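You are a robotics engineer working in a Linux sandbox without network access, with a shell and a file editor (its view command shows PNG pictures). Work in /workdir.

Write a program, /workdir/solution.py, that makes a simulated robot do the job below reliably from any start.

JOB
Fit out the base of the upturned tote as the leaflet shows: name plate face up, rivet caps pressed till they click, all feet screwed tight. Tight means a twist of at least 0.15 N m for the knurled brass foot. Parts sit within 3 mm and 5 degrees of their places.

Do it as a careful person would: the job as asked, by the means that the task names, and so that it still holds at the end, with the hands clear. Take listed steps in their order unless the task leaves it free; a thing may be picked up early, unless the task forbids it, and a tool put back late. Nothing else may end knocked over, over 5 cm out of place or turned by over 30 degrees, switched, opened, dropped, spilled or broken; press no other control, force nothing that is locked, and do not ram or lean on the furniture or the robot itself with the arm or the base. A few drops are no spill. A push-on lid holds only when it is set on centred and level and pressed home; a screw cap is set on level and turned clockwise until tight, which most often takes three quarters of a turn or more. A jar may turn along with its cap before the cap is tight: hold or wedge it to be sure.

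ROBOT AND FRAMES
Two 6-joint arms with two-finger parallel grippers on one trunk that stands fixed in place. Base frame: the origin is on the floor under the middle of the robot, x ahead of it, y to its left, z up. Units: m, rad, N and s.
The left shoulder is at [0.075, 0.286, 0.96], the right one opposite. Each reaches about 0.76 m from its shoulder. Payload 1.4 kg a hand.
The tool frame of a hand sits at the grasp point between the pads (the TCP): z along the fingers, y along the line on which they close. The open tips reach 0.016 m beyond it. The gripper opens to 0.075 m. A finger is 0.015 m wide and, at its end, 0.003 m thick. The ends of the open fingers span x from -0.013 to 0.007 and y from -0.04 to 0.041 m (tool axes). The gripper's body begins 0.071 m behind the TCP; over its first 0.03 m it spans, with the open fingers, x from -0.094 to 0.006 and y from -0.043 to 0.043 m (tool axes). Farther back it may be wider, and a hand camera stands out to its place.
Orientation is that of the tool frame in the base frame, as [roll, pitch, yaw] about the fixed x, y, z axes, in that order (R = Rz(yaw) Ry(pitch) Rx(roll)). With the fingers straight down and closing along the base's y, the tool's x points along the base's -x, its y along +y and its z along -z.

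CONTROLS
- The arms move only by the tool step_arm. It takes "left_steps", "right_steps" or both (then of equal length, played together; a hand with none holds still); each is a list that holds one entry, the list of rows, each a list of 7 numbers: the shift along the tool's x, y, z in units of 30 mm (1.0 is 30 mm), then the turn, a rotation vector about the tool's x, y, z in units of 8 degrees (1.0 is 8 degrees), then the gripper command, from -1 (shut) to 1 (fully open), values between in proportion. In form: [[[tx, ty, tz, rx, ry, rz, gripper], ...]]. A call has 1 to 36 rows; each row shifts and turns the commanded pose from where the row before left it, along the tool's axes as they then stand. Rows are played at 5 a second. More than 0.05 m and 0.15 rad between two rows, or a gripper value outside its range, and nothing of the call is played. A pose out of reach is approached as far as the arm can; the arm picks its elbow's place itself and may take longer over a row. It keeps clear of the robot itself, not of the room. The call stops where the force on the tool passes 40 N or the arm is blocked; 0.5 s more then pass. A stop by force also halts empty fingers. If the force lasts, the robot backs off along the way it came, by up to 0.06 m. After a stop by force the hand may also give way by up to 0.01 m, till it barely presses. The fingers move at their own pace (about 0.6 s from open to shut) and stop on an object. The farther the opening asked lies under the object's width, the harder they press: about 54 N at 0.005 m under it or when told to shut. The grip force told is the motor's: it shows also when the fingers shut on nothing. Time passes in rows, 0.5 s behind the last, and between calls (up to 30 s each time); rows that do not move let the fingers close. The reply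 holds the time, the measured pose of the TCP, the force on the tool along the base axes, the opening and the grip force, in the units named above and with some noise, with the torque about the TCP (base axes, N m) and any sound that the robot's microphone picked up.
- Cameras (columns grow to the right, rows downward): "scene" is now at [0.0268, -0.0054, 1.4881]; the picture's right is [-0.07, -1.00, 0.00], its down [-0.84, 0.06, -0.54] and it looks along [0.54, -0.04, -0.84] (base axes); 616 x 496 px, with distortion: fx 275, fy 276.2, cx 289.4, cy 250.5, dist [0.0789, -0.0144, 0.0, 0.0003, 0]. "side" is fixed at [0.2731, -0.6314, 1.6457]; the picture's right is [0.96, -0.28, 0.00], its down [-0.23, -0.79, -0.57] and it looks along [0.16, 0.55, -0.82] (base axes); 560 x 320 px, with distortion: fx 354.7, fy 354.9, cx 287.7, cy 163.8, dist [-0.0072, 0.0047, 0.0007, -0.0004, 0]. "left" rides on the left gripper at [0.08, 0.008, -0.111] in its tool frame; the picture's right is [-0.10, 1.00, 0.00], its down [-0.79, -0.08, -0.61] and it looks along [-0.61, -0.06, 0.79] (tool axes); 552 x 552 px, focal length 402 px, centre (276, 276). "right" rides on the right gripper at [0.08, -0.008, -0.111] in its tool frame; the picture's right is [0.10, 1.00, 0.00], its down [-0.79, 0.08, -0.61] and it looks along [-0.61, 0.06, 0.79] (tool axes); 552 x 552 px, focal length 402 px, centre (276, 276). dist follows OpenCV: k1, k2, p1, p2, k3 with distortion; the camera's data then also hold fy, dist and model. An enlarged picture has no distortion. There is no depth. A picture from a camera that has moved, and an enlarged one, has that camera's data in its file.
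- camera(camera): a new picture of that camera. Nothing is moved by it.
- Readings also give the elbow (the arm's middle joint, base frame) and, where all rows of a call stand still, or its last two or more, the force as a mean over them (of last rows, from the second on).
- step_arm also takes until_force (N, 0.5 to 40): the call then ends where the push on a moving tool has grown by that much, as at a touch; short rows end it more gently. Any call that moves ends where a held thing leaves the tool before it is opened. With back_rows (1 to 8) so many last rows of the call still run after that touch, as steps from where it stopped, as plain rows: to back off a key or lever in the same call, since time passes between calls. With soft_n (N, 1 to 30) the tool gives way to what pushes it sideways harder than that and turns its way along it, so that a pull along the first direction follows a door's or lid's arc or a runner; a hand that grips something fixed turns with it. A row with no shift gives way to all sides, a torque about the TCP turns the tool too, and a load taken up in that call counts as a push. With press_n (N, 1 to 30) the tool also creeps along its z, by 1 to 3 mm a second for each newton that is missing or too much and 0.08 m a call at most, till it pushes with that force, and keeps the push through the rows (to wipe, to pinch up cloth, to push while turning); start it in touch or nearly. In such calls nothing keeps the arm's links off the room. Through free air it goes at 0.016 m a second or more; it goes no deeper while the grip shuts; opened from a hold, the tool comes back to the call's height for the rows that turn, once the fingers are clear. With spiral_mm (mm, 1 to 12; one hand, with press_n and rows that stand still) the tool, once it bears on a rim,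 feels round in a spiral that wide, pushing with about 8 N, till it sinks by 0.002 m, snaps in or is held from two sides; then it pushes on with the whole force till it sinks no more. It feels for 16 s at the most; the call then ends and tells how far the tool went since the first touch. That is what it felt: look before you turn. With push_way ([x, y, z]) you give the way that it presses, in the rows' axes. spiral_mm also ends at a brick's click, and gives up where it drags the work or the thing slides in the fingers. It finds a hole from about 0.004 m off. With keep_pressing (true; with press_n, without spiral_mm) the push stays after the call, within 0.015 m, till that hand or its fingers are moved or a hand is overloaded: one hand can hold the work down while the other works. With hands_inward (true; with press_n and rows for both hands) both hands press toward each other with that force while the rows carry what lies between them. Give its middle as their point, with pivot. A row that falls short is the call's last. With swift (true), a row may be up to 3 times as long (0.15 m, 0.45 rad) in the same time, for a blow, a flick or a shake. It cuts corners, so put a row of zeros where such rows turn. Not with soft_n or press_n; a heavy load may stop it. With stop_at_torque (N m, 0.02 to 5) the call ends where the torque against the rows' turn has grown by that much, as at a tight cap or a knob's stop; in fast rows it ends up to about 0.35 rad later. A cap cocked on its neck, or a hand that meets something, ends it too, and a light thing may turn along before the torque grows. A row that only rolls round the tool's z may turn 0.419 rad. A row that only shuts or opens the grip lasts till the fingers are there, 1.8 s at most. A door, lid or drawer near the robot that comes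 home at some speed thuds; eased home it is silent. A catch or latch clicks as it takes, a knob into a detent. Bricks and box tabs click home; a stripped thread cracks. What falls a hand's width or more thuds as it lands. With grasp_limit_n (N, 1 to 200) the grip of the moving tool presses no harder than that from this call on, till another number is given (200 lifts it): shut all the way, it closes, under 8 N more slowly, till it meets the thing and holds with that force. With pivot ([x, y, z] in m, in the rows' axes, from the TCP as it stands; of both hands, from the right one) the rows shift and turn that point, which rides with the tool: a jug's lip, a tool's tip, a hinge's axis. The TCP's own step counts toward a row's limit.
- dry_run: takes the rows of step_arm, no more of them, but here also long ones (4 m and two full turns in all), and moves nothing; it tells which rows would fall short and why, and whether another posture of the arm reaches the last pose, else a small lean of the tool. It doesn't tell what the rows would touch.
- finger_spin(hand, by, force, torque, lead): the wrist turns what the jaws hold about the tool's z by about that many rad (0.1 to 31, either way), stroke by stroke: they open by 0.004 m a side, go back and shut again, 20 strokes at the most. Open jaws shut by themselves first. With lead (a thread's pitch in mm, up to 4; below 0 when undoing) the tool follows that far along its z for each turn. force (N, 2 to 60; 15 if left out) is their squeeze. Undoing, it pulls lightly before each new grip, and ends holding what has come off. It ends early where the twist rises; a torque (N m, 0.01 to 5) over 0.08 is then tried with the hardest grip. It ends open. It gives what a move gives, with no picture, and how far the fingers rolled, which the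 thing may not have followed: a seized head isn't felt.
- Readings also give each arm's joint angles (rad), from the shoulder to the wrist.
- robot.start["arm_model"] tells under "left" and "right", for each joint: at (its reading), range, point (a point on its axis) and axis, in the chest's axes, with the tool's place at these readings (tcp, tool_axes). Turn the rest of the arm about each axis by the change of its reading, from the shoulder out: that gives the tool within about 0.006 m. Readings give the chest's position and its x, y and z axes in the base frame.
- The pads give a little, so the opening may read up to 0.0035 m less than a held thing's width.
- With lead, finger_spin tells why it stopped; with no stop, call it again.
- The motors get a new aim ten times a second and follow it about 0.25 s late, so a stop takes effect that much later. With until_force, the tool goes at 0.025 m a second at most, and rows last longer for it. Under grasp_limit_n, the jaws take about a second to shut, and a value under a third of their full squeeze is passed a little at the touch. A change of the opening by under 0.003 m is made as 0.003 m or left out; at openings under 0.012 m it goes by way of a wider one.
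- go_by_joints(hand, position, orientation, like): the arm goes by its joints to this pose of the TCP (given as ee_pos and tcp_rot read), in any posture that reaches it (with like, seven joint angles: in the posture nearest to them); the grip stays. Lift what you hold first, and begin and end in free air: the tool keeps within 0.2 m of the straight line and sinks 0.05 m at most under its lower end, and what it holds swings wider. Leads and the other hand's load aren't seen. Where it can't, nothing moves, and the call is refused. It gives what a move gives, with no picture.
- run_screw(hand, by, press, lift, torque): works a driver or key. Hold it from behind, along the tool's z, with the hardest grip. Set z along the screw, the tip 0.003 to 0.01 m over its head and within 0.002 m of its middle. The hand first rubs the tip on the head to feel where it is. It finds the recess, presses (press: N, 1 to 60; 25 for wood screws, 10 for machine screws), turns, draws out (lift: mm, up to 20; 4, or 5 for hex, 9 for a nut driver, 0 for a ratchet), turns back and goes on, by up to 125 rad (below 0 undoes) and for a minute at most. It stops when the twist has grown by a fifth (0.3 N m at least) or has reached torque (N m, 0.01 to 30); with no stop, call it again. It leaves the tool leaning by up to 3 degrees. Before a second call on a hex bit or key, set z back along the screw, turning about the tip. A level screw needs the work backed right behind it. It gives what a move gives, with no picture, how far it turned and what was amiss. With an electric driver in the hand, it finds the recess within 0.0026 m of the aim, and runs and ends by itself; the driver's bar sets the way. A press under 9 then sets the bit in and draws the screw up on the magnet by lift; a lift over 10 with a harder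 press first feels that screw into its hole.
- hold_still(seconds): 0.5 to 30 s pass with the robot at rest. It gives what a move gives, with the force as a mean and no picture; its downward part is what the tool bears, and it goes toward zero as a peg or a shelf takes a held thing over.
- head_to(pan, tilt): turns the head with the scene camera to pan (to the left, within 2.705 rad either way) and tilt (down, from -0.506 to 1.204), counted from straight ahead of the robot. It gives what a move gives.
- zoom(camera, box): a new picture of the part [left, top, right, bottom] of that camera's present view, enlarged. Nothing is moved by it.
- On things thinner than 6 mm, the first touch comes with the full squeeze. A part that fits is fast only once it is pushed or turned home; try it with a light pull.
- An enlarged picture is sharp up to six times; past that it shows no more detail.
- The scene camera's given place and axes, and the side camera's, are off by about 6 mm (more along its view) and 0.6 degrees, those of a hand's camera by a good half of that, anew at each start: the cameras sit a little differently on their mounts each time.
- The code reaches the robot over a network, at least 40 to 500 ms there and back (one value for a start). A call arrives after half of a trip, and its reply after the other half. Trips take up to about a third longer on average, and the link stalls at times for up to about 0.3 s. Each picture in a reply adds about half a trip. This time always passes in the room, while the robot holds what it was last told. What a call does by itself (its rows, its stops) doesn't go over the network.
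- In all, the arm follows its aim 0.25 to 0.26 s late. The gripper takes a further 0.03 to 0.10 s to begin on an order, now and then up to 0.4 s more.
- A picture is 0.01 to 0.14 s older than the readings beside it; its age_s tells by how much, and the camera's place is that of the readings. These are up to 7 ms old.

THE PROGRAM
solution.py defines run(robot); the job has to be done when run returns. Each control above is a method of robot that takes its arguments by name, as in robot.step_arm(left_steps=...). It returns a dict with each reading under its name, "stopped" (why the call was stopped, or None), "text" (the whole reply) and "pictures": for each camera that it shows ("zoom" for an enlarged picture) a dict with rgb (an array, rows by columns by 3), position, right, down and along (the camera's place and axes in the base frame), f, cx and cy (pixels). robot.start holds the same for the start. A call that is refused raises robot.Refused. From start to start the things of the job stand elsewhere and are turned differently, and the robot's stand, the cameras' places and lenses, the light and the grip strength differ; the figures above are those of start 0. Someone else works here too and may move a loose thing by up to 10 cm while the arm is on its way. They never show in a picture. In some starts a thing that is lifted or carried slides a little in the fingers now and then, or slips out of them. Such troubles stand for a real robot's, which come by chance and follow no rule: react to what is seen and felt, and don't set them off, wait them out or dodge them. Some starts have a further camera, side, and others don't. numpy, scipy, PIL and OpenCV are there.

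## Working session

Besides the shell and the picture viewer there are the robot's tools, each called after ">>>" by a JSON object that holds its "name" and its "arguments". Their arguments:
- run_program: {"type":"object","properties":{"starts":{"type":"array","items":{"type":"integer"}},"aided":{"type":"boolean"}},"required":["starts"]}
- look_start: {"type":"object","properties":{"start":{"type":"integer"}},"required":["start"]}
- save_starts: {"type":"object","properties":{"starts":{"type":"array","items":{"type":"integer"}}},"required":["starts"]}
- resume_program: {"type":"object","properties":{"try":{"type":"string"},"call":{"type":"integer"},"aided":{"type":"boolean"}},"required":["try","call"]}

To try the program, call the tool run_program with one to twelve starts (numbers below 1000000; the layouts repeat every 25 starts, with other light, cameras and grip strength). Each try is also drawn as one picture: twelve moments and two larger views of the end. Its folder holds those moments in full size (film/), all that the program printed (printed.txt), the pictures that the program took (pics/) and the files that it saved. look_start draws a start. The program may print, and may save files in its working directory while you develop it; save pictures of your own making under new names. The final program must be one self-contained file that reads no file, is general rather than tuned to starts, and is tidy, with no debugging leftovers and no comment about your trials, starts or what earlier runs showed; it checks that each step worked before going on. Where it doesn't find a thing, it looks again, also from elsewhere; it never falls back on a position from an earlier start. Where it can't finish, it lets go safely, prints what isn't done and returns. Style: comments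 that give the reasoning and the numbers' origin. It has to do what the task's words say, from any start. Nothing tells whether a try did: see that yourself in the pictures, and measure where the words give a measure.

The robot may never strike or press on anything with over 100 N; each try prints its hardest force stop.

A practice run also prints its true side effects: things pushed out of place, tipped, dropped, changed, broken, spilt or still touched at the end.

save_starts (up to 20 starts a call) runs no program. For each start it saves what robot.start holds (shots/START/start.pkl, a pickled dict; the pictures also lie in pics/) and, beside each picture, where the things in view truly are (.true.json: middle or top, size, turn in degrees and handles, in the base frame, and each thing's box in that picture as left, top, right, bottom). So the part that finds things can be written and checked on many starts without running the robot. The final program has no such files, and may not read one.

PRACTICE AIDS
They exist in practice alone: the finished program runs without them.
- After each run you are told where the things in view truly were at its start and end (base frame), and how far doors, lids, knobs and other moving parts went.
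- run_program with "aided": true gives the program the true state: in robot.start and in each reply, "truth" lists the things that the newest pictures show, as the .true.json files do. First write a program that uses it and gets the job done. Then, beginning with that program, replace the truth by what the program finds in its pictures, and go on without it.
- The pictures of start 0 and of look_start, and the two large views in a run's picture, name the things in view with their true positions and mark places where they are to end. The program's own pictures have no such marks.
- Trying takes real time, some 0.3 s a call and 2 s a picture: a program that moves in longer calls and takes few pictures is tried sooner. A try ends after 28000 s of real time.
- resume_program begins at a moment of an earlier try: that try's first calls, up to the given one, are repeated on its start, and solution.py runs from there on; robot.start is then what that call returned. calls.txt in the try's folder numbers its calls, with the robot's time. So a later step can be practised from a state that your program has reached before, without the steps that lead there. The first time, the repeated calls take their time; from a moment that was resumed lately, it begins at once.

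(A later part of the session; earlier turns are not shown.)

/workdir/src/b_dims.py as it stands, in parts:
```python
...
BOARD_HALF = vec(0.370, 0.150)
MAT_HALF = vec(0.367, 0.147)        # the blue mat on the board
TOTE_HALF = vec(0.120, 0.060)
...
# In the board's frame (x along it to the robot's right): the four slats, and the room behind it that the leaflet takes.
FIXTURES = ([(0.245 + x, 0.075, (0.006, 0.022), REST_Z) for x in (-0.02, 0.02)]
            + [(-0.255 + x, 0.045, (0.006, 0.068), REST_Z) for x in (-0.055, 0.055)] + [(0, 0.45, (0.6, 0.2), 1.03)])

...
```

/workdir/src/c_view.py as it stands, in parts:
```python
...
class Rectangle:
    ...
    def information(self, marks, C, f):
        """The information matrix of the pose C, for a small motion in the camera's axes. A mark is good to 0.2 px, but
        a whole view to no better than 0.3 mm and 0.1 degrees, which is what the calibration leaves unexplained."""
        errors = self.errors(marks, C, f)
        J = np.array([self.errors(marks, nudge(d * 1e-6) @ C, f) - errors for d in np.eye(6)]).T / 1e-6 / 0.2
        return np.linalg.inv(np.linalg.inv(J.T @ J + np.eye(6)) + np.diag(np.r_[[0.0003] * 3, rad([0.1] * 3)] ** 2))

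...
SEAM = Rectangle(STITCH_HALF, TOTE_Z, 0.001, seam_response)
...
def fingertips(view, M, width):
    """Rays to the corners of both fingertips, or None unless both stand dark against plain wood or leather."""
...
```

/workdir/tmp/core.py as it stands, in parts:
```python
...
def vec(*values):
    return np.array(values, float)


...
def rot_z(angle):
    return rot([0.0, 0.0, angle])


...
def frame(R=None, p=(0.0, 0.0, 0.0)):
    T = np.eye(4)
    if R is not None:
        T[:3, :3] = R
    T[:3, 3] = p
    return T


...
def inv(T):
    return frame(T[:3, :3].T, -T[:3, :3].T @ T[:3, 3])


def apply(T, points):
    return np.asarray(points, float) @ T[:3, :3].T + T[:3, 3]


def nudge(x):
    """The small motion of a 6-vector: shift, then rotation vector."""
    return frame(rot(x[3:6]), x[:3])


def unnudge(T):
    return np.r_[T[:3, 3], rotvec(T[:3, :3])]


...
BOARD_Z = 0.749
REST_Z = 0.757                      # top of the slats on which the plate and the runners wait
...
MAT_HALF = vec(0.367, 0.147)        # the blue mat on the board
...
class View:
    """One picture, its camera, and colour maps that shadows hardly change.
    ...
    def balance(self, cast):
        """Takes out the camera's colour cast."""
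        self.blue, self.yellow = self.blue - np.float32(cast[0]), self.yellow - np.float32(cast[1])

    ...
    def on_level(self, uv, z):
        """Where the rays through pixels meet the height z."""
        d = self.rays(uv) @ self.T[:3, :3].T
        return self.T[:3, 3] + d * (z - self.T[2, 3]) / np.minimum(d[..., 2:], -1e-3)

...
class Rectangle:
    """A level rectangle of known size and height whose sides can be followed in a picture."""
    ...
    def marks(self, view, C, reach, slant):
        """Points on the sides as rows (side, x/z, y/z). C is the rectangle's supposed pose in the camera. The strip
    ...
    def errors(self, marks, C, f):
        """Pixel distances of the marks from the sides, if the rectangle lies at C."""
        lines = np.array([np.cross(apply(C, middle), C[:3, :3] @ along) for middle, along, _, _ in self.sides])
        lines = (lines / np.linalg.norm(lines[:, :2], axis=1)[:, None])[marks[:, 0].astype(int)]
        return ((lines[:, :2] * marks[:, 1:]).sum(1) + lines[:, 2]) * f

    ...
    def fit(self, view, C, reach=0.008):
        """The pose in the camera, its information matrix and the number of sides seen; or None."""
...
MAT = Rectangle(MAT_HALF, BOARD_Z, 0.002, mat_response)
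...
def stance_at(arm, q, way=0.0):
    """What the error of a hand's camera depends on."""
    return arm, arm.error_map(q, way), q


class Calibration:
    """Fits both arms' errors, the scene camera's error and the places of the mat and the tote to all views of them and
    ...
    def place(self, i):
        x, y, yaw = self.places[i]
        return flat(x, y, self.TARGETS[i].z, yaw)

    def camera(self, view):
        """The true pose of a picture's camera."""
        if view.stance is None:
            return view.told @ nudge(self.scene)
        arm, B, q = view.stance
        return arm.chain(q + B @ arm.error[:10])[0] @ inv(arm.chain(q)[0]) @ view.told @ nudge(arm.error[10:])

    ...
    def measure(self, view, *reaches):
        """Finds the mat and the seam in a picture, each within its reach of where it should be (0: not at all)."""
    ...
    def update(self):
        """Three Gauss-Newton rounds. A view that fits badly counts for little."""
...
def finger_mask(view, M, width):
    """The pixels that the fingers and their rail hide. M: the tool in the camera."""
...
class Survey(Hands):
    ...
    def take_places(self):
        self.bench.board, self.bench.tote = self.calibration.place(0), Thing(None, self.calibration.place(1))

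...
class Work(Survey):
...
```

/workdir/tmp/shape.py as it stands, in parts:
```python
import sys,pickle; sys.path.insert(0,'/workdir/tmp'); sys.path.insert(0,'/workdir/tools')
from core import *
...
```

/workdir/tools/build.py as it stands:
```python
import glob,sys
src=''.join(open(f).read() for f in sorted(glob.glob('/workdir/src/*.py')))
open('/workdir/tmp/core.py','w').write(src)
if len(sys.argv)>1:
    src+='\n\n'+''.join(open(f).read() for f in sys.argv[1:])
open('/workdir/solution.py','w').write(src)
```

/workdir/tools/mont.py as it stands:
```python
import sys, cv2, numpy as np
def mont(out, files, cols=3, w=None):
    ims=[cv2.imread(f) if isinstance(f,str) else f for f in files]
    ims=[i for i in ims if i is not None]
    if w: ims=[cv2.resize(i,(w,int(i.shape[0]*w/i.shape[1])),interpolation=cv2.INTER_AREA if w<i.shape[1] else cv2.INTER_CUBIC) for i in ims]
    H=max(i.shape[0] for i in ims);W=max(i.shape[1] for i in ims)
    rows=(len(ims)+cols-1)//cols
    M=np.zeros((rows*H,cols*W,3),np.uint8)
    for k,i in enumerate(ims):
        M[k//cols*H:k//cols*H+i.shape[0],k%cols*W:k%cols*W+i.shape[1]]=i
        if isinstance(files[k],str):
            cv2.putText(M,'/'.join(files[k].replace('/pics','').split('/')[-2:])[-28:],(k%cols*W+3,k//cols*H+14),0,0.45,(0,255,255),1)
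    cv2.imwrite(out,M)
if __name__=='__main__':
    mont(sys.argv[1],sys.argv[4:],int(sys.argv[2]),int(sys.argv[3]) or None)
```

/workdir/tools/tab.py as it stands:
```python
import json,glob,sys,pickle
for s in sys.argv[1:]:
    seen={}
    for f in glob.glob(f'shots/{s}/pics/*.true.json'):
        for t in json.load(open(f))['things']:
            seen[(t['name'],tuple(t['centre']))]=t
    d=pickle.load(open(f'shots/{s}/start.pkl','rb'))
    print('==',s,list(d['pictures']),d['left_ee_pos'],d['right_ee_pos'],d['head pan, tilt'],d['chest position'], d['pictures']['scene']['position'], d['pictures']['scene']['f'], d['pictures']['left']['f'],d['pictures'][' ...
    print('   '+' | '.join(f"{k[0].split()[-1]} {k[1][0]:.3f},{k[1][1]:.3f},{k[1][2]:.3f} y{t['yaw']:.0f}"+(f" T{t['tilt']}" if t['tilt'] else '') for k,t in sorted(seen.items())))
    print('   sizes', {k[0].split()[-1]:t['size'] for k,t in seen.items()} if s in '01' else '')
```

```bash
cd /workdir && cat > tmp/replay.py <<'E'
import sys,pickle,time; sys.path.insert(0,'/workdir/tmp')
import core
from core import *
np.set_printoptions(precision=3,suppress=True,linewidth=200)
class Fake:
    def __init__(s,start): s.start=start
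def load(run,state='state'):
    L=pickle.load(open(f'/workdir/runs/{run}/log.pkl','rb')); st=pickle.load(open(f'/workdir/runs/{run}/start.pkl','rb'))
    s=Work(Fake(st)); d=pickle.load(open(f'/workdir/runs/{run}/{state}.pkl','rb'))
    for h,a in s.arms.items(): a.error=d['err'][h]
    s.calibration.scene=d['scene']; s.calibration.places=d['places']; s.casts=d['casts']; s.take_places(); s.d=d
    return s,L
def view_of(s,l):
    v=View(l['pic']); v.balance(s.casts.get(l['cam'],(0,0))); v.stance=None
    if l['cam'] in s.arms:
        a=s.arms[l['cam']]; v.stance=stance_at(a,l['q'],l['way']); v.hidden=finger_mask(v,inv(a.camera_in_tool),l['width'])
    v.T=s.calibration.camera(v); return v
E
cat > tmp/mat.py <<'E'
import sys; sys.path.insert(0,'/workdir/tmp')
from replay import *
for run in ['028_start0','028_start4','028_start5','028_start9']:
    s,L=load(run)
    # scene picture of the whole mat: fit size with the camera free
    for l in L[1:2]:
        v=view_of(s,l); C=inv(v.T)@s.calibration.place(0)
        f=MAT.fit(v,C,0.02); m=MAT.marks(v,f[0],0.004,0.01)
        def res(x):
            R=Rectangle(MAT_HALF+x[:2],BOARD_Z,0.002,None); return np.r_[R.errors(m,C@frame(rot_z(x[4]),(x[2],x[3],0)),v.f)]
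        r=least_squares(res,np.zeros(5),x_scale=0.001,loss='soft_l1'); print(run,v.f,v.rgb.shape,r.x*1000,np.std(r.fun),np.bincount(m[:,0].astype(int)), 'free fit',unnudge(inv(C)@f[0])*1000)
    for l in L[3:25]:
        if l['cam']=='scene' or l['box'] is not None: continue
        v=view_of(s,l); C=inv(v.T)@s.calibration.place(0); m=MAT.marks(v,C,0.004,0.01)
        if not len(m): continue
        X=apply(inv(s.calibration.place(0)),v.on_level(m[:,1:]*v.focal+v.centre,BOARD_Z))
        print('   ',l['n'],l['cam'],[ (int(k),round(1000*np.median(np.abs(X[m[:,0]==k,1 if k<2 else 0])),1)) for k in np.unique(m[:,0])])
E
python3 tmp/mat.py
```

```text
028_start0 596.2 (500, 616, 3) [ 0.452 -0.816  0.938 -1.571 -0.43 ] 0.41870430342521625 [44 58 23 23] free fit [ 0.484 -1.439  0.297 -8.242 -2.836 -1.815]
    7 left [(1, np.float64(143.2)), (3, np.float64(367.4))]
    11 left [(0, np.float64(145.1)), (1, np.float64(147.4)), (3, np.float64(366.8))]
    14 left [(0, np.float64(144.9)), (1, np.float64(148.2)), (3, np.float64(367.4))]
    17 left [(0, np.float64(146.7)), (1, np.float64(147.4)), (3, np.float64(368.2))]
    20 left [(0, np.float64(143.1)), (1, np.float64(149.8)), (2, np.float64(370.6))]
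    23 left [(1, np.float64(147.2)), (3, np.float64(367.8))]
    26 left [(0, np.float64(145.4)), (1, np.float64(147.6)), (2, np.float64(371.1))]
    29 left [(0, np.float64(146.6)), (1, np.float64(146.2)), (3, np.float64(366.5))]
    32 left [(0, np.float64(144.9)), (1, np.float64(148.1)), (3, np.float64(367.8))]
    33 right [(1, np.float64(147.6)), (2, np.float64(370.8))]
    38 right [(0, np.float64(146.1)), (1, np.float64(149.2)), (2, np.float64(368.8))]
    41 right [(0, np.float64(145.9)), (1, np.float64(147.1)), (2, np.float64(368.0))]
    44 right [(0, np.float64(145.2)), (1, np.float64(148.9)), (2, np.float64(369.5))]
    47 right [(0, np.float64(143.8)), (3, np.float64(369.3))]
    50 right [(0, np.float64(143.2)), (3, np.float64(367.4))]
    53 right [(1, np.float64(147.5)), (3, np.float64(372.9))]
    56 right [(0, np.float64(144.4)), (1, np.float64(147.3)), (2, np.float64(365.2))]
    59 right [(0, np.float64(144.7)), (1, np.float64(148.5)), (2, np.float64(369.1))]
028_start4 585.3 (500, 616, 3) [ 1.31  -1.248  0.125 -2.163 -0.563] 0.5689600064412943 [34 60 22 23] free fit [ -0.744  -2.501   1.641 -17.065  -3.977  -2.309]
    7 left [(0, np.float64(148.8)), (1, np.float64(145.2)), (3, np.float64(367.2))]
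    11 left [(0, np.float64(145.6)), (1, np.float64(146.9)), (3, np.float64(367.6))]
    14 left [(0, np.float64(148.5)), (1, np.float64(145.8)), (3, np.float64(367.3))]
    17 left [(0, np.float64(147.3)), (1, np.float64(146.7)), (3, np.float64(367.3))]
    20 left [(0, np.float64(145.1)), (1, np.float64(149.1)), (2, np.float64(370.7))]
    23 left [(0, np.float64(145.0)), (3, np.float64(369.0))]
    26 left [(1, np.float64(148.4))]
    29 left [(0, np.float64(144.2)), (1, np.float64(148.9)), (3, np.float64(368.2))]
    32 left [(0, np.float64(145.5)), (1, np.float64(147.5)), (3, np.float64(367.0))]
    33 right [(1, np.float64(146.6)), (2, np.float64(369.8))]
    39 right [(0, np.float64(145.0)), (1, np.float64(148.6)), (3, np.float64(372.0))]
    42 right [(0, np.float64(144.3)), (1, np.float64(149.0)), (2, np.float64(367.4))]
    45 right [(0, np.float64(148.6)), (1, np.float64(145.5)), (2, np.float64(369.2))]
    48 right [(0, np.float64(144.7)), (1, np.float64(148.7)), (2, np.float64(367.9))]
    51 right [(0, np.float64(145.6)), (2, np.float64(368.6))]
    54 right [(0, np.float64(145.4)), (1, np.float64(147.9))]
    57 right [(0, np.float64(143.3)), (3, np.float64(370.8))]
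    60 right [(0, np.float64(145.3)), (1, np.float64(147.9)), (2, np.float64(368.1))]
028_start5 562.3 (500, 616, 3) [ 1.066 -1.    -2.33  -0.892  0.847] 0.5101941755149542 [45 58 23 23] free fit [ -2.895  -1.153   1.424 -14.409  -2.702  -0.353]
    7 left [(0, np.float64(150.4)), (1, np.float64(145.2)), (3, np.float64(366.1))]
    11 left [(0, np.float64(148.3)), (1, np.float64(145.9)), (3, np.float64(366.9))]
    14 left [(0, np.float64(142.8)), (1, np.float64(149.6)), (3, np.float64(367.3))]
    17 left [(0, np.float64(144.7)), (1, np.float64(147.7)), (2, np.float64(364.6))]
    20 left [(0, np.float64(146.3)), (1, np.float64(146.8)), (2, np.float64(364.4))]
    23 left [(0, np.float64(148.2)), (1, np.float64(146.8))]
    26 left [(0, np.float64(148.2)), (3, np.float64(367.7))]
    29 left [(0, np.float64(146.8)), (3, np.float64(367.6))]
    32 left [(0, np.float64(144.3)), (1, np.float64(147.8))]
    33 right [(0, np.float64(141.0)), (1, np.float64(148.8)), (2, np.float64(367.8))]
    38 right [(0, np.float64(146.8)), (1, np.float64(148.2))]
    41 right [(0, np.float64(146.2)), (2, np.float64(366.5))]
    45 right [(0, np.float64(147.9)), (2, np.float64(363.6))]
    48 right [(0, np.float64(145.8)), (1, np.float64(147.1))]
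    51 right [(0, np.float64(144.5)), (2, np.float64(366.8)), (3, np.float64(365.7))]
    54 right [(0, np.float64(146.0))]
    57 right [(0, np.float64(146.4)), (1, np.float64(146.6)), (2, np.float64(368.4))]
    60 right [(0, np.float64(145.8)), (2, np.float64(366.6))]
    63 right [(0, np.float64(146.2)), (2, np.float64(367.6))]
    66 right [(0, np.float64(145.5)), (2, np.float64(367.5))]
028_start9 582.3 (500, 616, 3) [ 1.541 -1.03  -1.398 -2.054  1.284] 0.5439485909921322 [35 60 23 23] free fit [ -1.98   -2.843   2.416 -16.452  -2.379   0.369]
    7 left [(0, np.float64(147.0)), (1, np.float64(146.6)), (3, np.float64(368.3))]
    11 left [(0, np.float64(142.6)), (1, np.float64(147.6)), (3, np.float64(368.9))]
    14 left [(0, np.float64(149.1)), (1, np.float64(145.8)), (3, np.float64(367.7))]
    17 left [(0, np.float64(145.0)), (3, np.float64(368.0))]
    20 left [(0, np.float64(145.8)), (1, np.float64(148.2)), (2, np.float64(369.0))]
    23 left [(0, np.float64(144.1)), (3, np.float64(370.2))]
    26 left [(0, np.float64(146.4)), (1, np.float64(147.2)), (3, np.float64(367.6))]
    29 left [(0, np.float64(143.8)), (1, np.float64(148.0)), (2, np.float64(367.7))]
    32 left [(0, np.float64(146.4)), (1, np.float64(147.4))]
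    33 right [(1, np.float64(145.5)), (2, np.float64(369.8))]
    38 right [(0, np.float64(147.4)), (1, np.float64(145.9)), (2, np.float64(365.8))]
    41 right [(0, np.float64(144.9)), (2, np.float64(368.3))]
    44 right [(0, np.float64(146.2)), (1, np.float64(148.6)), (2, np.float64(368.4))]
    47 right [(0, np.float64(145.8)), (1, np.float64(147.5)), (2, np.float64(367.0))]
    50 right [(0, np.float64(146.0)), (1, np.float64(149.3))]
    53 right [(0, np.float64(144.5))]
    56 right [(0, np.float64(145.8)), (2, np.float64(368.2))]
    59 right [(0, np.float64(145.7)), (1, np.float64(147.1)), (2, np.float64(365.4))]
```

```bash
cd /workdir && ls runs/028_start0/pics | head -50; python3 tools/mont.py tmp/a.png 2 616 $(ls runs/028_start0/pics/*.png | head -6 | tail -4)
```

```text
000_left.json
000_left.png
000_right.json
000_right.png
000_scene.json
000_scene.png
000_side.json
000_side.png
005_scene.json
005_scene.png
006_zoom.json
006_zoom.png
007_zoom.json
007_zoom.png
008_left.json
008_left.png
013_left.json
013_left.png
017_left.json
017_left.png
021_left.json
021_left.png
025_left.json
025_left.png
029_left.json
029_left.png
033_left.json
033_left.png
037_left.json
037_left.png
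041_left.json
041_left.png
042_right.json
042_right.png
049_right.json
049_right.png
053_right.json
053_right.png
057_right.json
057_right.png
061_right.json
061_right.png
065_right.json
065_right.png
069_right.json
069_right.png
073_right.json
073_right.png
076_right.json
076_right.png
```

View /workdir/tmp/a.png

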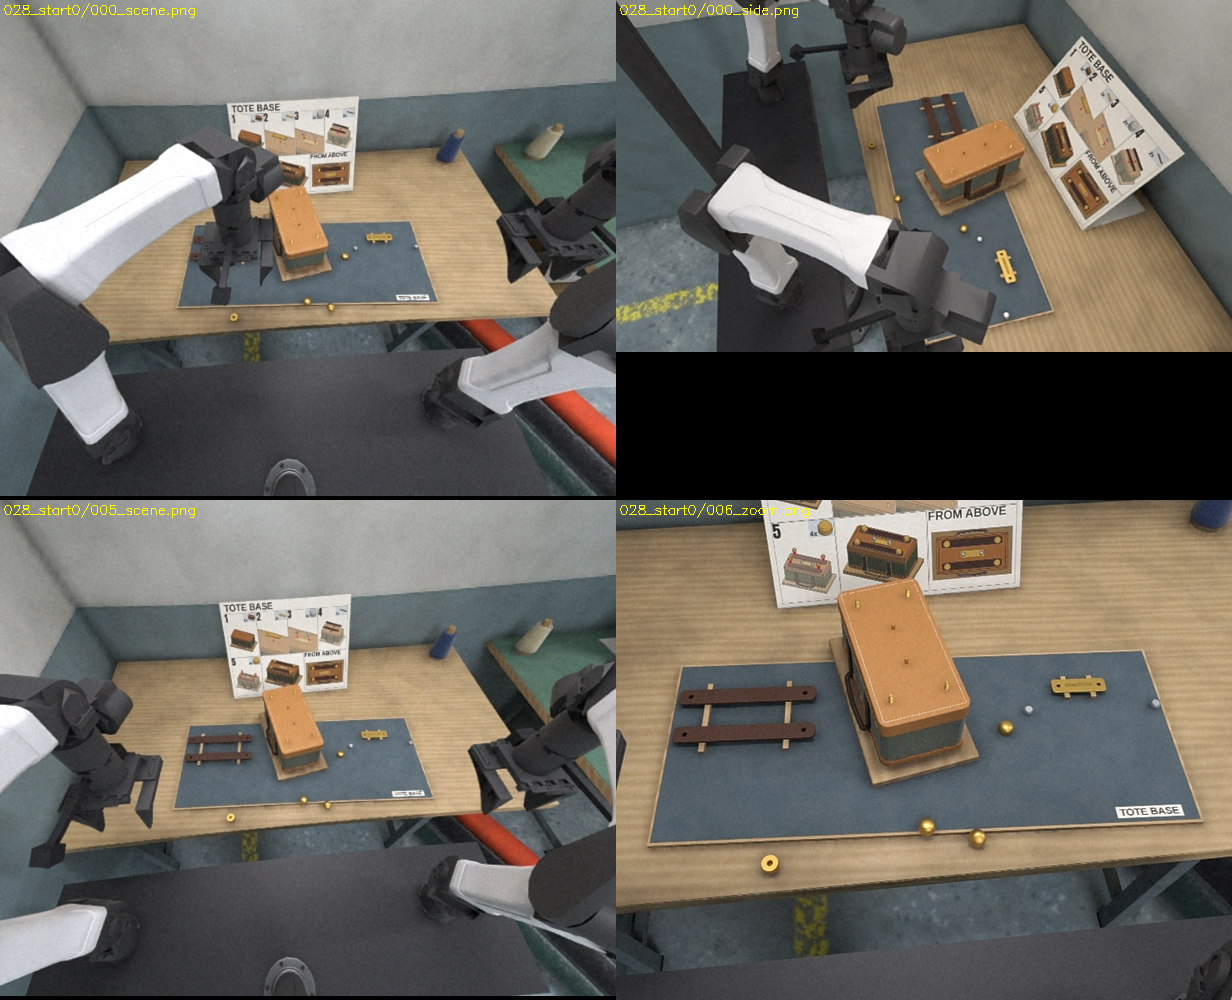

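```bash
cd /workdir && cat > tmp/mat2.py <<'E'
import sys; sys.path.insert(0,'/workdir/tmp')
from replay import *
S=[]
for run in ['028_start0','028_start4','028_start5','028_start9']:
    s,L=load(run); n=max(l['n'] for l in L if l['cam']=='scene' and l['box'] is None)
    V=[view_of(s,l) for l in L[1:] if l['n']<n]
    for v,l in zip(V,L[1:]):
        if l['cam']!='scene':
            a=s.arms[l['cam']]; r=fingertips(v,inv(a.camera_in_tool),l['width'])
            if r is not None: s.calibration.tips.append((a,l['width'],r))
        s.calibration.measure(v,0.006,0.004)
        v.m=[(i,Calibration.TARGETS[i].marks(v,C,0.002,0.005),C) for i,C,_,_ in v.fits]
    S.append((s,V))
pickle.dump(0,open('/dev/null','wb'))
def cost(hx,hy,z):
    R=Rectangle(vec(hx,hy),z,0.002,mat_response); Calibration.TARGETS=(R,SEAM); out=[]
    for s,V in S:
        for v in V:
            fits=[]
            for i,m,C in v.m:
                T=Calibration.TARGETS[i]; m=m[np.abs((MAT,SEAM)[i].errors(m,C,v.f))<0.6]
                if len(m)<8: continue
                doubt=np.r_[[.004]*3,[.016]*3]
                x=least_squares(lambda x:np.r_[T.errors(m,nudge(x)@C,v.f)/0.2,x/doubt],np.zeros(6),x_scale=doubt).x
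                fits.append((i,nudge(x)@C,T.information(m,nudge(x)@C,v.f),4))
            v.fits=fits
        s.calibration.update(); s.calibration.update(); m=np.array(s.calibration.misfits)
        out.append((round(float((25*np.log(1+m**2/25)).sum())),round(float(m[0]),1)))
    return sum(o[0] for o in out),out
for z in (0.749,):
  for hx in (0.366,0.367,0.368,0.369):
    for hy in (0.1455,0.146,0.1465,0.147,0.148): print(hx,hy,z,cost(hx,hy,z),flush=True)
E
python3 tmp/mat2.py
```

```text
0.366 0.1455 0.749 (1450, [(306, 5.4), (387, 13.7), (329, 8.9), (428, 16.0)])
0.366 0.146 0.749 (1538, [(356, 7.9), (408, 20.1), (339, 15.4), (435, 22.0)])
0.366 0.1465 0.749 (1784, [(441, 12.7), (470, 27.9), (388, 24.4), (485, 29.1)])
0.366 0.147 0.749 (2151, [(535, 22.2), (567, 35.9), (478, 33.5), (571, 36.6)])
0.366 0.148 0.749 (3087, [(731, 41.7), (817, 51.6), (739, 50.8), (800, 51.6)])
0.367 0.1455 0.749 (1216, [(246, 2.2), (318, 6.1), (278, 3.6), (374, 7.4)])
0.367 0.146 0.749 (1275, [(276, 4.4), (338, 10.5), (282, 7.9), (379, 11.9)])
0.367 0.1465 0.749 (1517, [(357, 8.1), (399, 17.7), (335, 15.1), (426, 18.9)])
0.367 0.147 0.749 (1882, [(460, 14.0), (492, 26.4), (423, 24.1), (507, 26.9)])
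0.367 0.148 0.749 (2832, [(671, 32.7), (744, 43.1), (681, 42.1), (736, 42.8)])
0.368 0.1455 0.749 (1134, [(247, 2.3), (274, 1.0), (282, 1.2), (331, 1.9)])
0.368 0.146 0.749 (1077, [(231, 1.7), (275, 4.8), (250, 3.8), (321, 5.1)])
0.368 0.1465 0.749 (1293, [(294, 5.2), (334, 9.9), (294, 9.0), (371, 10.3)])
0.368 0.147 0.749 (1656, [(395, 9.8), (427, 17.6), (381, 16.5), (453, 17.8)])
0.368 0.148 0.749 (2604, [(616, 25.3), (677, 35.1), (631, 34.2), (680, 34.5)])
0.369 0.1455 0.749 (1351, [(313, 5.7), (315, 4.1), (360, 5.3), (363, 3.5)])
0.369 0.146 0.749 (1110, [(258, 3.4), (264, 3.4), (285, 3.9), (303, 2.3)])
0.369 0.1465 0.749 (1189, [(275, 4.3), (294, 6.6), (289, 6.5), (331, 5.9)])
0.369 0.147 0.749 (1503, [(354, 7.8), (378, 12.0), (360, 11.8), (411, 11.5)])
0.369 0.148 0.749 (2419, [(570, 20.3), (620, 28.2), (595, 27.7), (634, 27.2)])
```

```bash
cd /workdir && python3 - <<'E'
import sys; sys.path.insert(0,'/workdir/tmp')
from replay import *
s,L=load('028_start0')
ims=[]
for l in L:
    if l['n'] in (69,72): ims.append(cv2.resize(np.array(l['pic']['rgb'])[...,::-1],None,fx=1.3,fy=1.3,interpolation=cv2.INTER_CUBIC))
cv2.imwrite('tmp/a.png',np.hstack(ims))
E
```

```text
(no output)
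```

View /workdir/tmp/a.png

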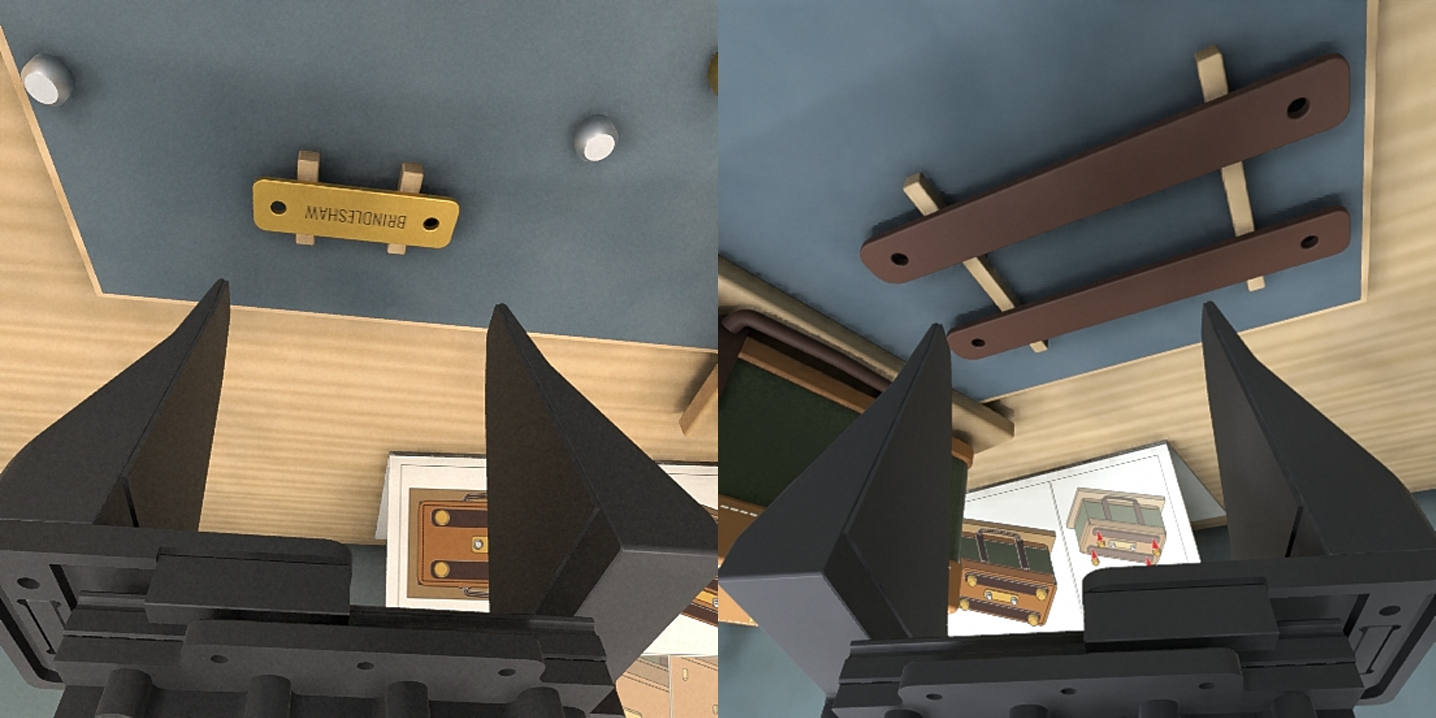

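```bash
cd /workdir && python3 tools/tab.py 0 1 2 3 4 5 6 7 8 9 10 11 | cut -c1-700; sed -i 's/^for z in (0.749,):/for z in (0.748,0.749,0.750):/; s/for hx in (0.366,0.367,0.368,0.369)/for hx in (0.368,0.3685)/; s/for hy in (0.1455,0.146,0.1465,0.147,0.148)/for hy in (0.1457,0.146)/' tmp/mat2.py; python3 tmp/mat2.py
python3 - <<'E'
import sys; sys.path.insert(0,'/workdir/tmp')
from replay import *
s,L=load('028_start0')
for l in L:
    if l['n'] in (69,72):
        v=view_of(s,l); uv=np.array([[299,153],[319,153],[296,236],[313,236],[401,165],[421,165],[389,246],[405,246]] if l['n']==69 else [[905-718,180],[921-718,173],[1030-718,345],[1044-718,340],[1196-718,52],[1218-718,46],[1248-718,284],[1263-718,281]])/1.3
        print(apply(inv(s.bench.board),v.on_level(uv,REST_Z))*1000)
E
```

```text
== 0 ['scene', 'right', 'left', 'side'] [0.2704, 0.0605, 1.0231] [0.2492, -0.479, 1.0227] [-0.075, 0.997] [-0.0002, 0.0002, 0.96] [ 0.0268 -0.0054  1.4881] 275.0 401.8 (552, 552, 3)
   plate 0.539,-0.335,0.758 y-93 | foot 0.303,0.128,0.748 y-172 T180 | foot 0.313,-0.142,0.752 y-161 T32 | foot 0.333,-0.077,0.757 y146 | foot 0.475,-0.211,0.757 y61 | runner 0.500,0.167,0.759 y-93 | runner 0.566,0.164,0.759 y-93 | cap 0.497,-0.442,0.754 y101 | cap 0.503,-0.250,0.754 y-39 | board 0.476,-0.087,0.748 y-93 | bag 0.546,-0.061,0.818 y11
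   sizes {'bag': [0.27, 0.156, 0.138], 'runner': [0.204, 0.026, 0.005], 'plate': [0.082, 0.024, 0.003], 'cap': [0.014, 0.013, 0.01], 'foot': [0.022, 0.021, 0.016], 'board': [0.74, 0.3, 0.017]}
== 1 ['scene', 'right', 'left', 'side'] [0.254, 0.4741, 1.022] [0.2699, -0.451, 1.022] [-0.031, 1.141] [-0.0, 0.0001, 0.9599] [ 0.0165 -0.002   1.4782] 240.7 401.8 (552, 552, 3)
   plate 0.515,-0.312,0.758 y-92 | foot 0.367,0.242,0.757 y178 | foot 0.418,-0.277,0.757 y162 | foot 0.585,-0.091,0.757 y-144 | foot 0.597,0.247,0.757 y71 | runner 0.473,0.190,0.759 y-92 | runner 0.539,0.188,0.759 y-92 | cap 0.475,-0.408,0.754 y-85 | bag 0.470,-0.085,0.818 y-92
   sizes {'bag': [0.27, 0.156, 0.138], 'runner': [0.204, 0.026, 0.005], 'plate': [0.082, 0.024, 0.003], 'cap': [0.014, 0.013, 0.01], 'foot': [0.022, 0.021, 0.016]}
== 2 ['scene', 'right', 'left', 'side'] [0.3083, 0.3008, 1.0235] [0.3128, -0.2376, 1.0235] [-0.134, 1.014] [-0.0, -0.0, 0.9599] [ 0.0253 -0.0097  1.4868] 296.8 401.8 (552, 552, 3)
   plate 0.550,-0.295,0.758 y-90 | foot 0.351,0.236,0.757 y-50 | foot 0.364,-0.366,0.757 y62 | foot 0.368,-0.228,0.757 y-77 | foot 0.647,-0.082,0.748 y-162 | runner 0.487,0.205,0.759 y-90 | runner 0.553,0.205,0.759 y-90 | cap 0.484,-0.370,0.754 y-94 | cap 0.617,-0.237,0.754 y95 | board 0.475,-0.050,0.748 y-90 | bag 0.495,-0.070,0.818 y-90
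   sizes 
== 3 ['scene', 'right', 'left', 'side'] [0.2587, 0.09, 1.0232] [0.2548, -0.4727, 1.0235] [0.082, 1.009] [0.0001, -0.0001, 0.96] [0.0261 0.0059 1.4873] 234.6 401.8 (552, 552, 3)
   plate 0.550,-0.245,0.758 y-90 | foot 0.369,0.101,0.757 y141 | foot 0.457,-0.320,0.757 y70 | foot 0.611,-0.103,0.757 y162 | foot 0.641,0.024,0.748 y110 | runner 0.487,0.255,0.759 y-90 | runner 0.553,0.255,0.759 y-90 | cap 0.356,-0.127,0.754 y13 | cap 0.533,-0.307,0.754 y-165 | board 0.475,0.000,0.748 y-90 | bag 0.495,-0.020,0.818 y-90
   sizes 
== 4 ['scene', 'right', 'left', 'side'] [0.2772, 0.4403, 1.0216] [0.2868, -0.1714, 1.0234] [-0.328, 1.089] [-0.0001, -0.0, 0.96] [ 0.0169 -0.0215  1.4816] 236.8 401.8 (552, 552, 3)
   plate 0.505,-0.343,0.758 y-91 | foot 0.324,-0.345,0.757 y179 | foot 0.332,-0.286,0.757 y-16 | foot 0.581,0.131,0.757 y20 | foot 0.610,-0.049,0.748 y121 T180 | runner 0.447,0.158,0.759 y-91 | runner 0.513,0.157,0.759 y-91 | cap 0.428,-0.454,0.754 y-19 | board 0.432,-0.097,0.748 y-91 | bag 0.452,-0.117,0.818 y-91
   sizes 
== 5 ['scene', 'right', 'left', 'side'] [0.3023, 0.2984, 1.0231] [0.277, -0.2794, 1.0239] [-0.168, 1.087] [0.0001, 0.0001, 0.96] [ 0.0197 -0.0111  1.4817] 296.1 401.8 (552, 552, 3)
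   plate 0.458,-0.329,0.758 y-91 | foot 0.240,-0.130,0.757 y177 | foot 0.270,-0.287,0.757 y-133 | foot 0.304,0.047,0.757 y173 | foot 0.553,0.015,0.752 y167 T31 | runner 0.407,0.172,0.759 y-91 | runner 0.473,0.171,0.759 y-91 | cap 0.314,-0.414,0.754 y-35 | cap 0.464,-0.429,0.754 y8 | board 0.389,-0.082,0.748 y-91 | bag 0.404,-0.175,0.818 y178
   sizes 
== 6 ['scene', 'right', 'left', 'side'] [0.2667, 0.0752, 1.0241] [0.3016, -0.1425, 1.0233] [-0.209, 1.082] [0.0, 0.0, 0.96] [ 0.0196 -0.014   1.4821] 226.9 401.8 (552, 552, 3)
   plate 0.458,-0.295,0.758 y-95 | foot 0.288,-0.364,0.757 y-153 | foot 0.293,0.272,0.757 y9 | foot 0.300,0.144,0.757 y-100 | foot 0.549,-0.019,0.757 y49 | runner 0.438,0.208,0.759 y-95 | runner 0.504,0.203,0.759 y-95 | cap 0.277,-0.255,0.754 y58 | cap 0.373,-0.359,0.754 y152 | board 0.404,-0.045,0.748 y-95 | bag 0.422,-0.066,0.818 y-95
   sizes 
== 7 ['scene', 'right', 'left', 'side'] [0.2732, 0.4468, 1.0224] [0.2998, -0.147, 1.0244] [0.009, 1.201] [-0.0, -0.0, 0.9598] [1.2000e-02 6.0000e-04 1.4747e+00] 244.0 401.8 (552, 552, 3)
   plate 0.434,-0.266,0.758 y-94 | foot 0.246,0.026,0.757 y-91 | foot 0.342,-0.246,0.757 y112 | foot 0.485,-0.334,0.757 y18 | foot 0.534,0.239,0.757 y-89 | runner 0.406,0.237,0.759 y-94 | runner 0.472,0.233,0.759 y-94 | cap 0.378,-0.265,0.754 y1 | cap 0.400,-0.202,0.754 y-107 | board 0.377,-0.016,0.748 y-94 | bag 0.431,-0.071,0.818 y-169
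   sizes 
== 8 ['scene', 'right', 'left', 'side'] [0.3051, 0.2998, 1.0234] [0.3199, -0.2669, 1.0243] [-0.269, 1.072] [-0.0002, -0.0001, 0.9598] [ 0.0194 -0.018   1.4828] 225.5 401.8 (552, 552, 3)
   plate 0.557,-0.357,0.758 y-90 | foot 0.361,0.099,0.757 y2 | foot 0.380,-0.396,0.757 y153 | foot 0.383,0.217,0.757 y-112 | foot 0.615,-0.399,0.757 y111 | runner 0.495,0.144,0.759 y-90 | runner 0.561,0.143,0.759 y-90 | cap 0.361,-0.446,0.754 y-35 | cap 0.483,-0.420,0.754 y-152 | board 0.482,-0.111,0.748 y-90 | bag 0.556,-0.138,0.818 y-32
   sizes 
== 9 ['scene', 'right', 'left', 'side'] [0.2714, 0.4489, 1.0207] [0.2994, -0.1469, 1.0236] [-0.23, 1.105] [0.0001, -0.0001, 0.96] [ 0.0177 -0.0149  1.4806] 279.3 401.8 (552, 552, 3)
   plate 0.490,-0.338,0.758 y-93 | foot 0.392,0.253,0.757 y6 | foot 0.418,-0.272,0.757 y76 | foot 0.561,-0.229,0.757 y84 | foot 0.590,-0.010,0.752 y126 T36 | runner 0.450,0.164,0.759 y-93 | runner 0.516,0.161,0.759 y-93 | cap 0.444,-0.376,0.754 y124 | cap 0.598,-0.101,0.745 y158 T180 | board 0.426,-0.090,0.748 y-93 | bag 0.445,-0.111,0.818 y-93
   sizes 
== 10 ['scene', 'right', 'left', 'side'] [0.2532, 0.103, 1.0235] [0.2961, -0.1526, 1.023] [0.005, 1.131] [-0.0, 0.0001, 0.9602] [1.7500e-02 3.0000e-04 1.4789e+00] 256.6 401.8 (552, 552, 3)
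   plate 0.450,-0.295,0.758 y-90 | foot 0.266,-0.193,0.757 y160 | foot 0.340,0.283,0.757 y45 | foot 0.520,0.035,0.757 y148 | foot 0.544,-0.090,0.748 y-11 | runner 0.387,0.205,0.759 y-90 | runner 0.453,0.205,0.759 y-90 | cap 0.203,-0.222,0.745 y79 T180 | cap 0.467,-0.387,0.754 y170 | board 0.375,-0.050,0.748 y-90 | leaflet 0.696,-0.063,0.873 y-93 | bag 0.395,-0.070,0.818 y-90
   sizes 
== 11 ['scene', 'right', 'left', 'side'] [0.3061, 0.3009, 1.023] [0.2132, -0.5061, 1.0236] [-0.342, 0.972] [0.0, -0.0002, 0.96] [ 0.0243 -0.0251  1.4899] 255.2 401.8 (552, 552, 3)
   plate 0.562,-0.371,0.758 y-89 | foot 0.391,0.111,0.757 y-94 | foot 0.411,0.187,0.757 y78 | foot 0.463,-0.473,0.757 y132 | foot 0.600,-0.374,0.757 y-2 | runner 0.492,0.127,0.759 y-89 | runner 0.558,0.128,0.759 y-89 | cap 0.309,-0.366,0.745 y-145 | cap 0.549,-0.478,0.754 y-2 | bag 0.510,-0.168,0.818 y82
   sizes 
0.368 0.1457 0.748 (1245, [(253, 1.1), (318, 3.4), (300, 1.7), (374, 4.3)])
0.368 0.146 0.748 (1209, [(248, 1.8), (314, 5.6), (283, 4.1), (364, 6.4)])
0.3685 0.1457 0.748 (1242, [(265, 2.1), (306, 1.2), (313, 1.3), (358, 1.7)])
0.3685 0.146 0.748 (1158, [(244, 1.1), (292, 3.4), (281, 2.6), (341, 3.7)])
0.368 0.1457 0.749 (1071, [(230, 1.1), (265, 2.4), (258, 1.5), (318, 2.8)])
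0.368 0.146 0.749 (1077, [(231, 1.7), (275, 4.8), (250, 3.8), (321, 5.1)])
0.3685 0.1457 0.749 (1107, [(251, 2.7), (263, 1.5), (282, 2.4), (311, 0.6)])
0.3685 0.146 0.749 (1055, [(236, 2.0), (259, 3.3), (257, 3.1), (303, 2.9)])
0.368 0.1457 0.75 (1000, [(230, 1.9), (241, 2.1), (244, 2.2), (285, 1.7)])
0.368 0.146 0.75 (1052, [(237, 2.2), (265, 4.5), (248, 4.0), (302, 4.2)])
0.3685 0.1457 0.75 (1072, [(256, 3.6), (250, 2.6), (276, 3.6), (290, 1.6)])
0.3685 0.146 0.75 (1061, [(249, 3.0), (257, 3.8), (264, 4.0), (291, 2.9)])
[[268.852  50.087   8.   ]
 [261.423  49.088   8.   ]
 [269.095  89.329   8.   ]
 [261.782  88.299   8.   ]
 [230.267  49.861   8.   ]
 [222.784  48.849   8.   ]
 [228.416  89.136   8.   ]
 [221.493  88.154   8.   ]]
[[-196.486  -22.764    8.   ]
 [-204.099  -22.782    8.   ]
 [-193.057   91.736    8.   ]
 [-202.091   91.032    8.   ]
 [-312.806  -23.25     8.   ]
 [-319.797  -22.168    8.   ]
 [-312.571   93.922    8.   ]
 [-319.673   94.906    8.   ]]
```

```bash
cd /workdir && python3 - <<'E'
s=open('src/b_dims.py').read()
s=s.replace("MAT_HALF = vec(0.367, 0.147) ","MAT_HALF = vec(0.368, 0.1458)")
s=s.replace("(0.006, 0.022), REST_Z)","(0.005, 0.025), REST_Z)").replace("(0.006, 0.068), REST_Z) for x in (-0.055, 0.055)","(0.005, 0.068), REST_Z) for x in (-0.059, 0.059)")
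open('src/b_dims.py','w').write(s)
E
python3 tools/build.py dev/common.py dev/t12.py
python3 - <<'E'
import sys; sys.path.insert(0,'/workdir/tmp'); sys.path.insert(0,'/workdir/tools')
from replay import *
from mont import mont
ims=[]
for run in ['028_start0','028_start4','028_start5','028_start9']:
    s,L=load(run)
    for l in L:
        if l.get('part') and l['part'][0] in ('foot','cap'):
            im=np.array(l['pic']['rgb'])[...,::-1].copy(); cv2.putText(im,f"{run[-2:]} {l['n']} {np.degrees(np.arccos(l['part'][1][2,2])):.0f}",(5,40),0,1.4,(0,255,255),2); ims.append(im)
mont('tmp/a.png',ims,5,280)
s,L=load('028_start9'); T=[l for l in L if l['cam']=='scene'][-6:]
mont('tmp/b.png',[np.array(l['pic']['rgb'])[...,::-1] for l in T[::-1]],3,500); print([l['pic']['f'] for l in T])
E
```

```text
[1048.8, 1122.8, 1023.9, 1312.3, 1439.8, 1377.4]
```

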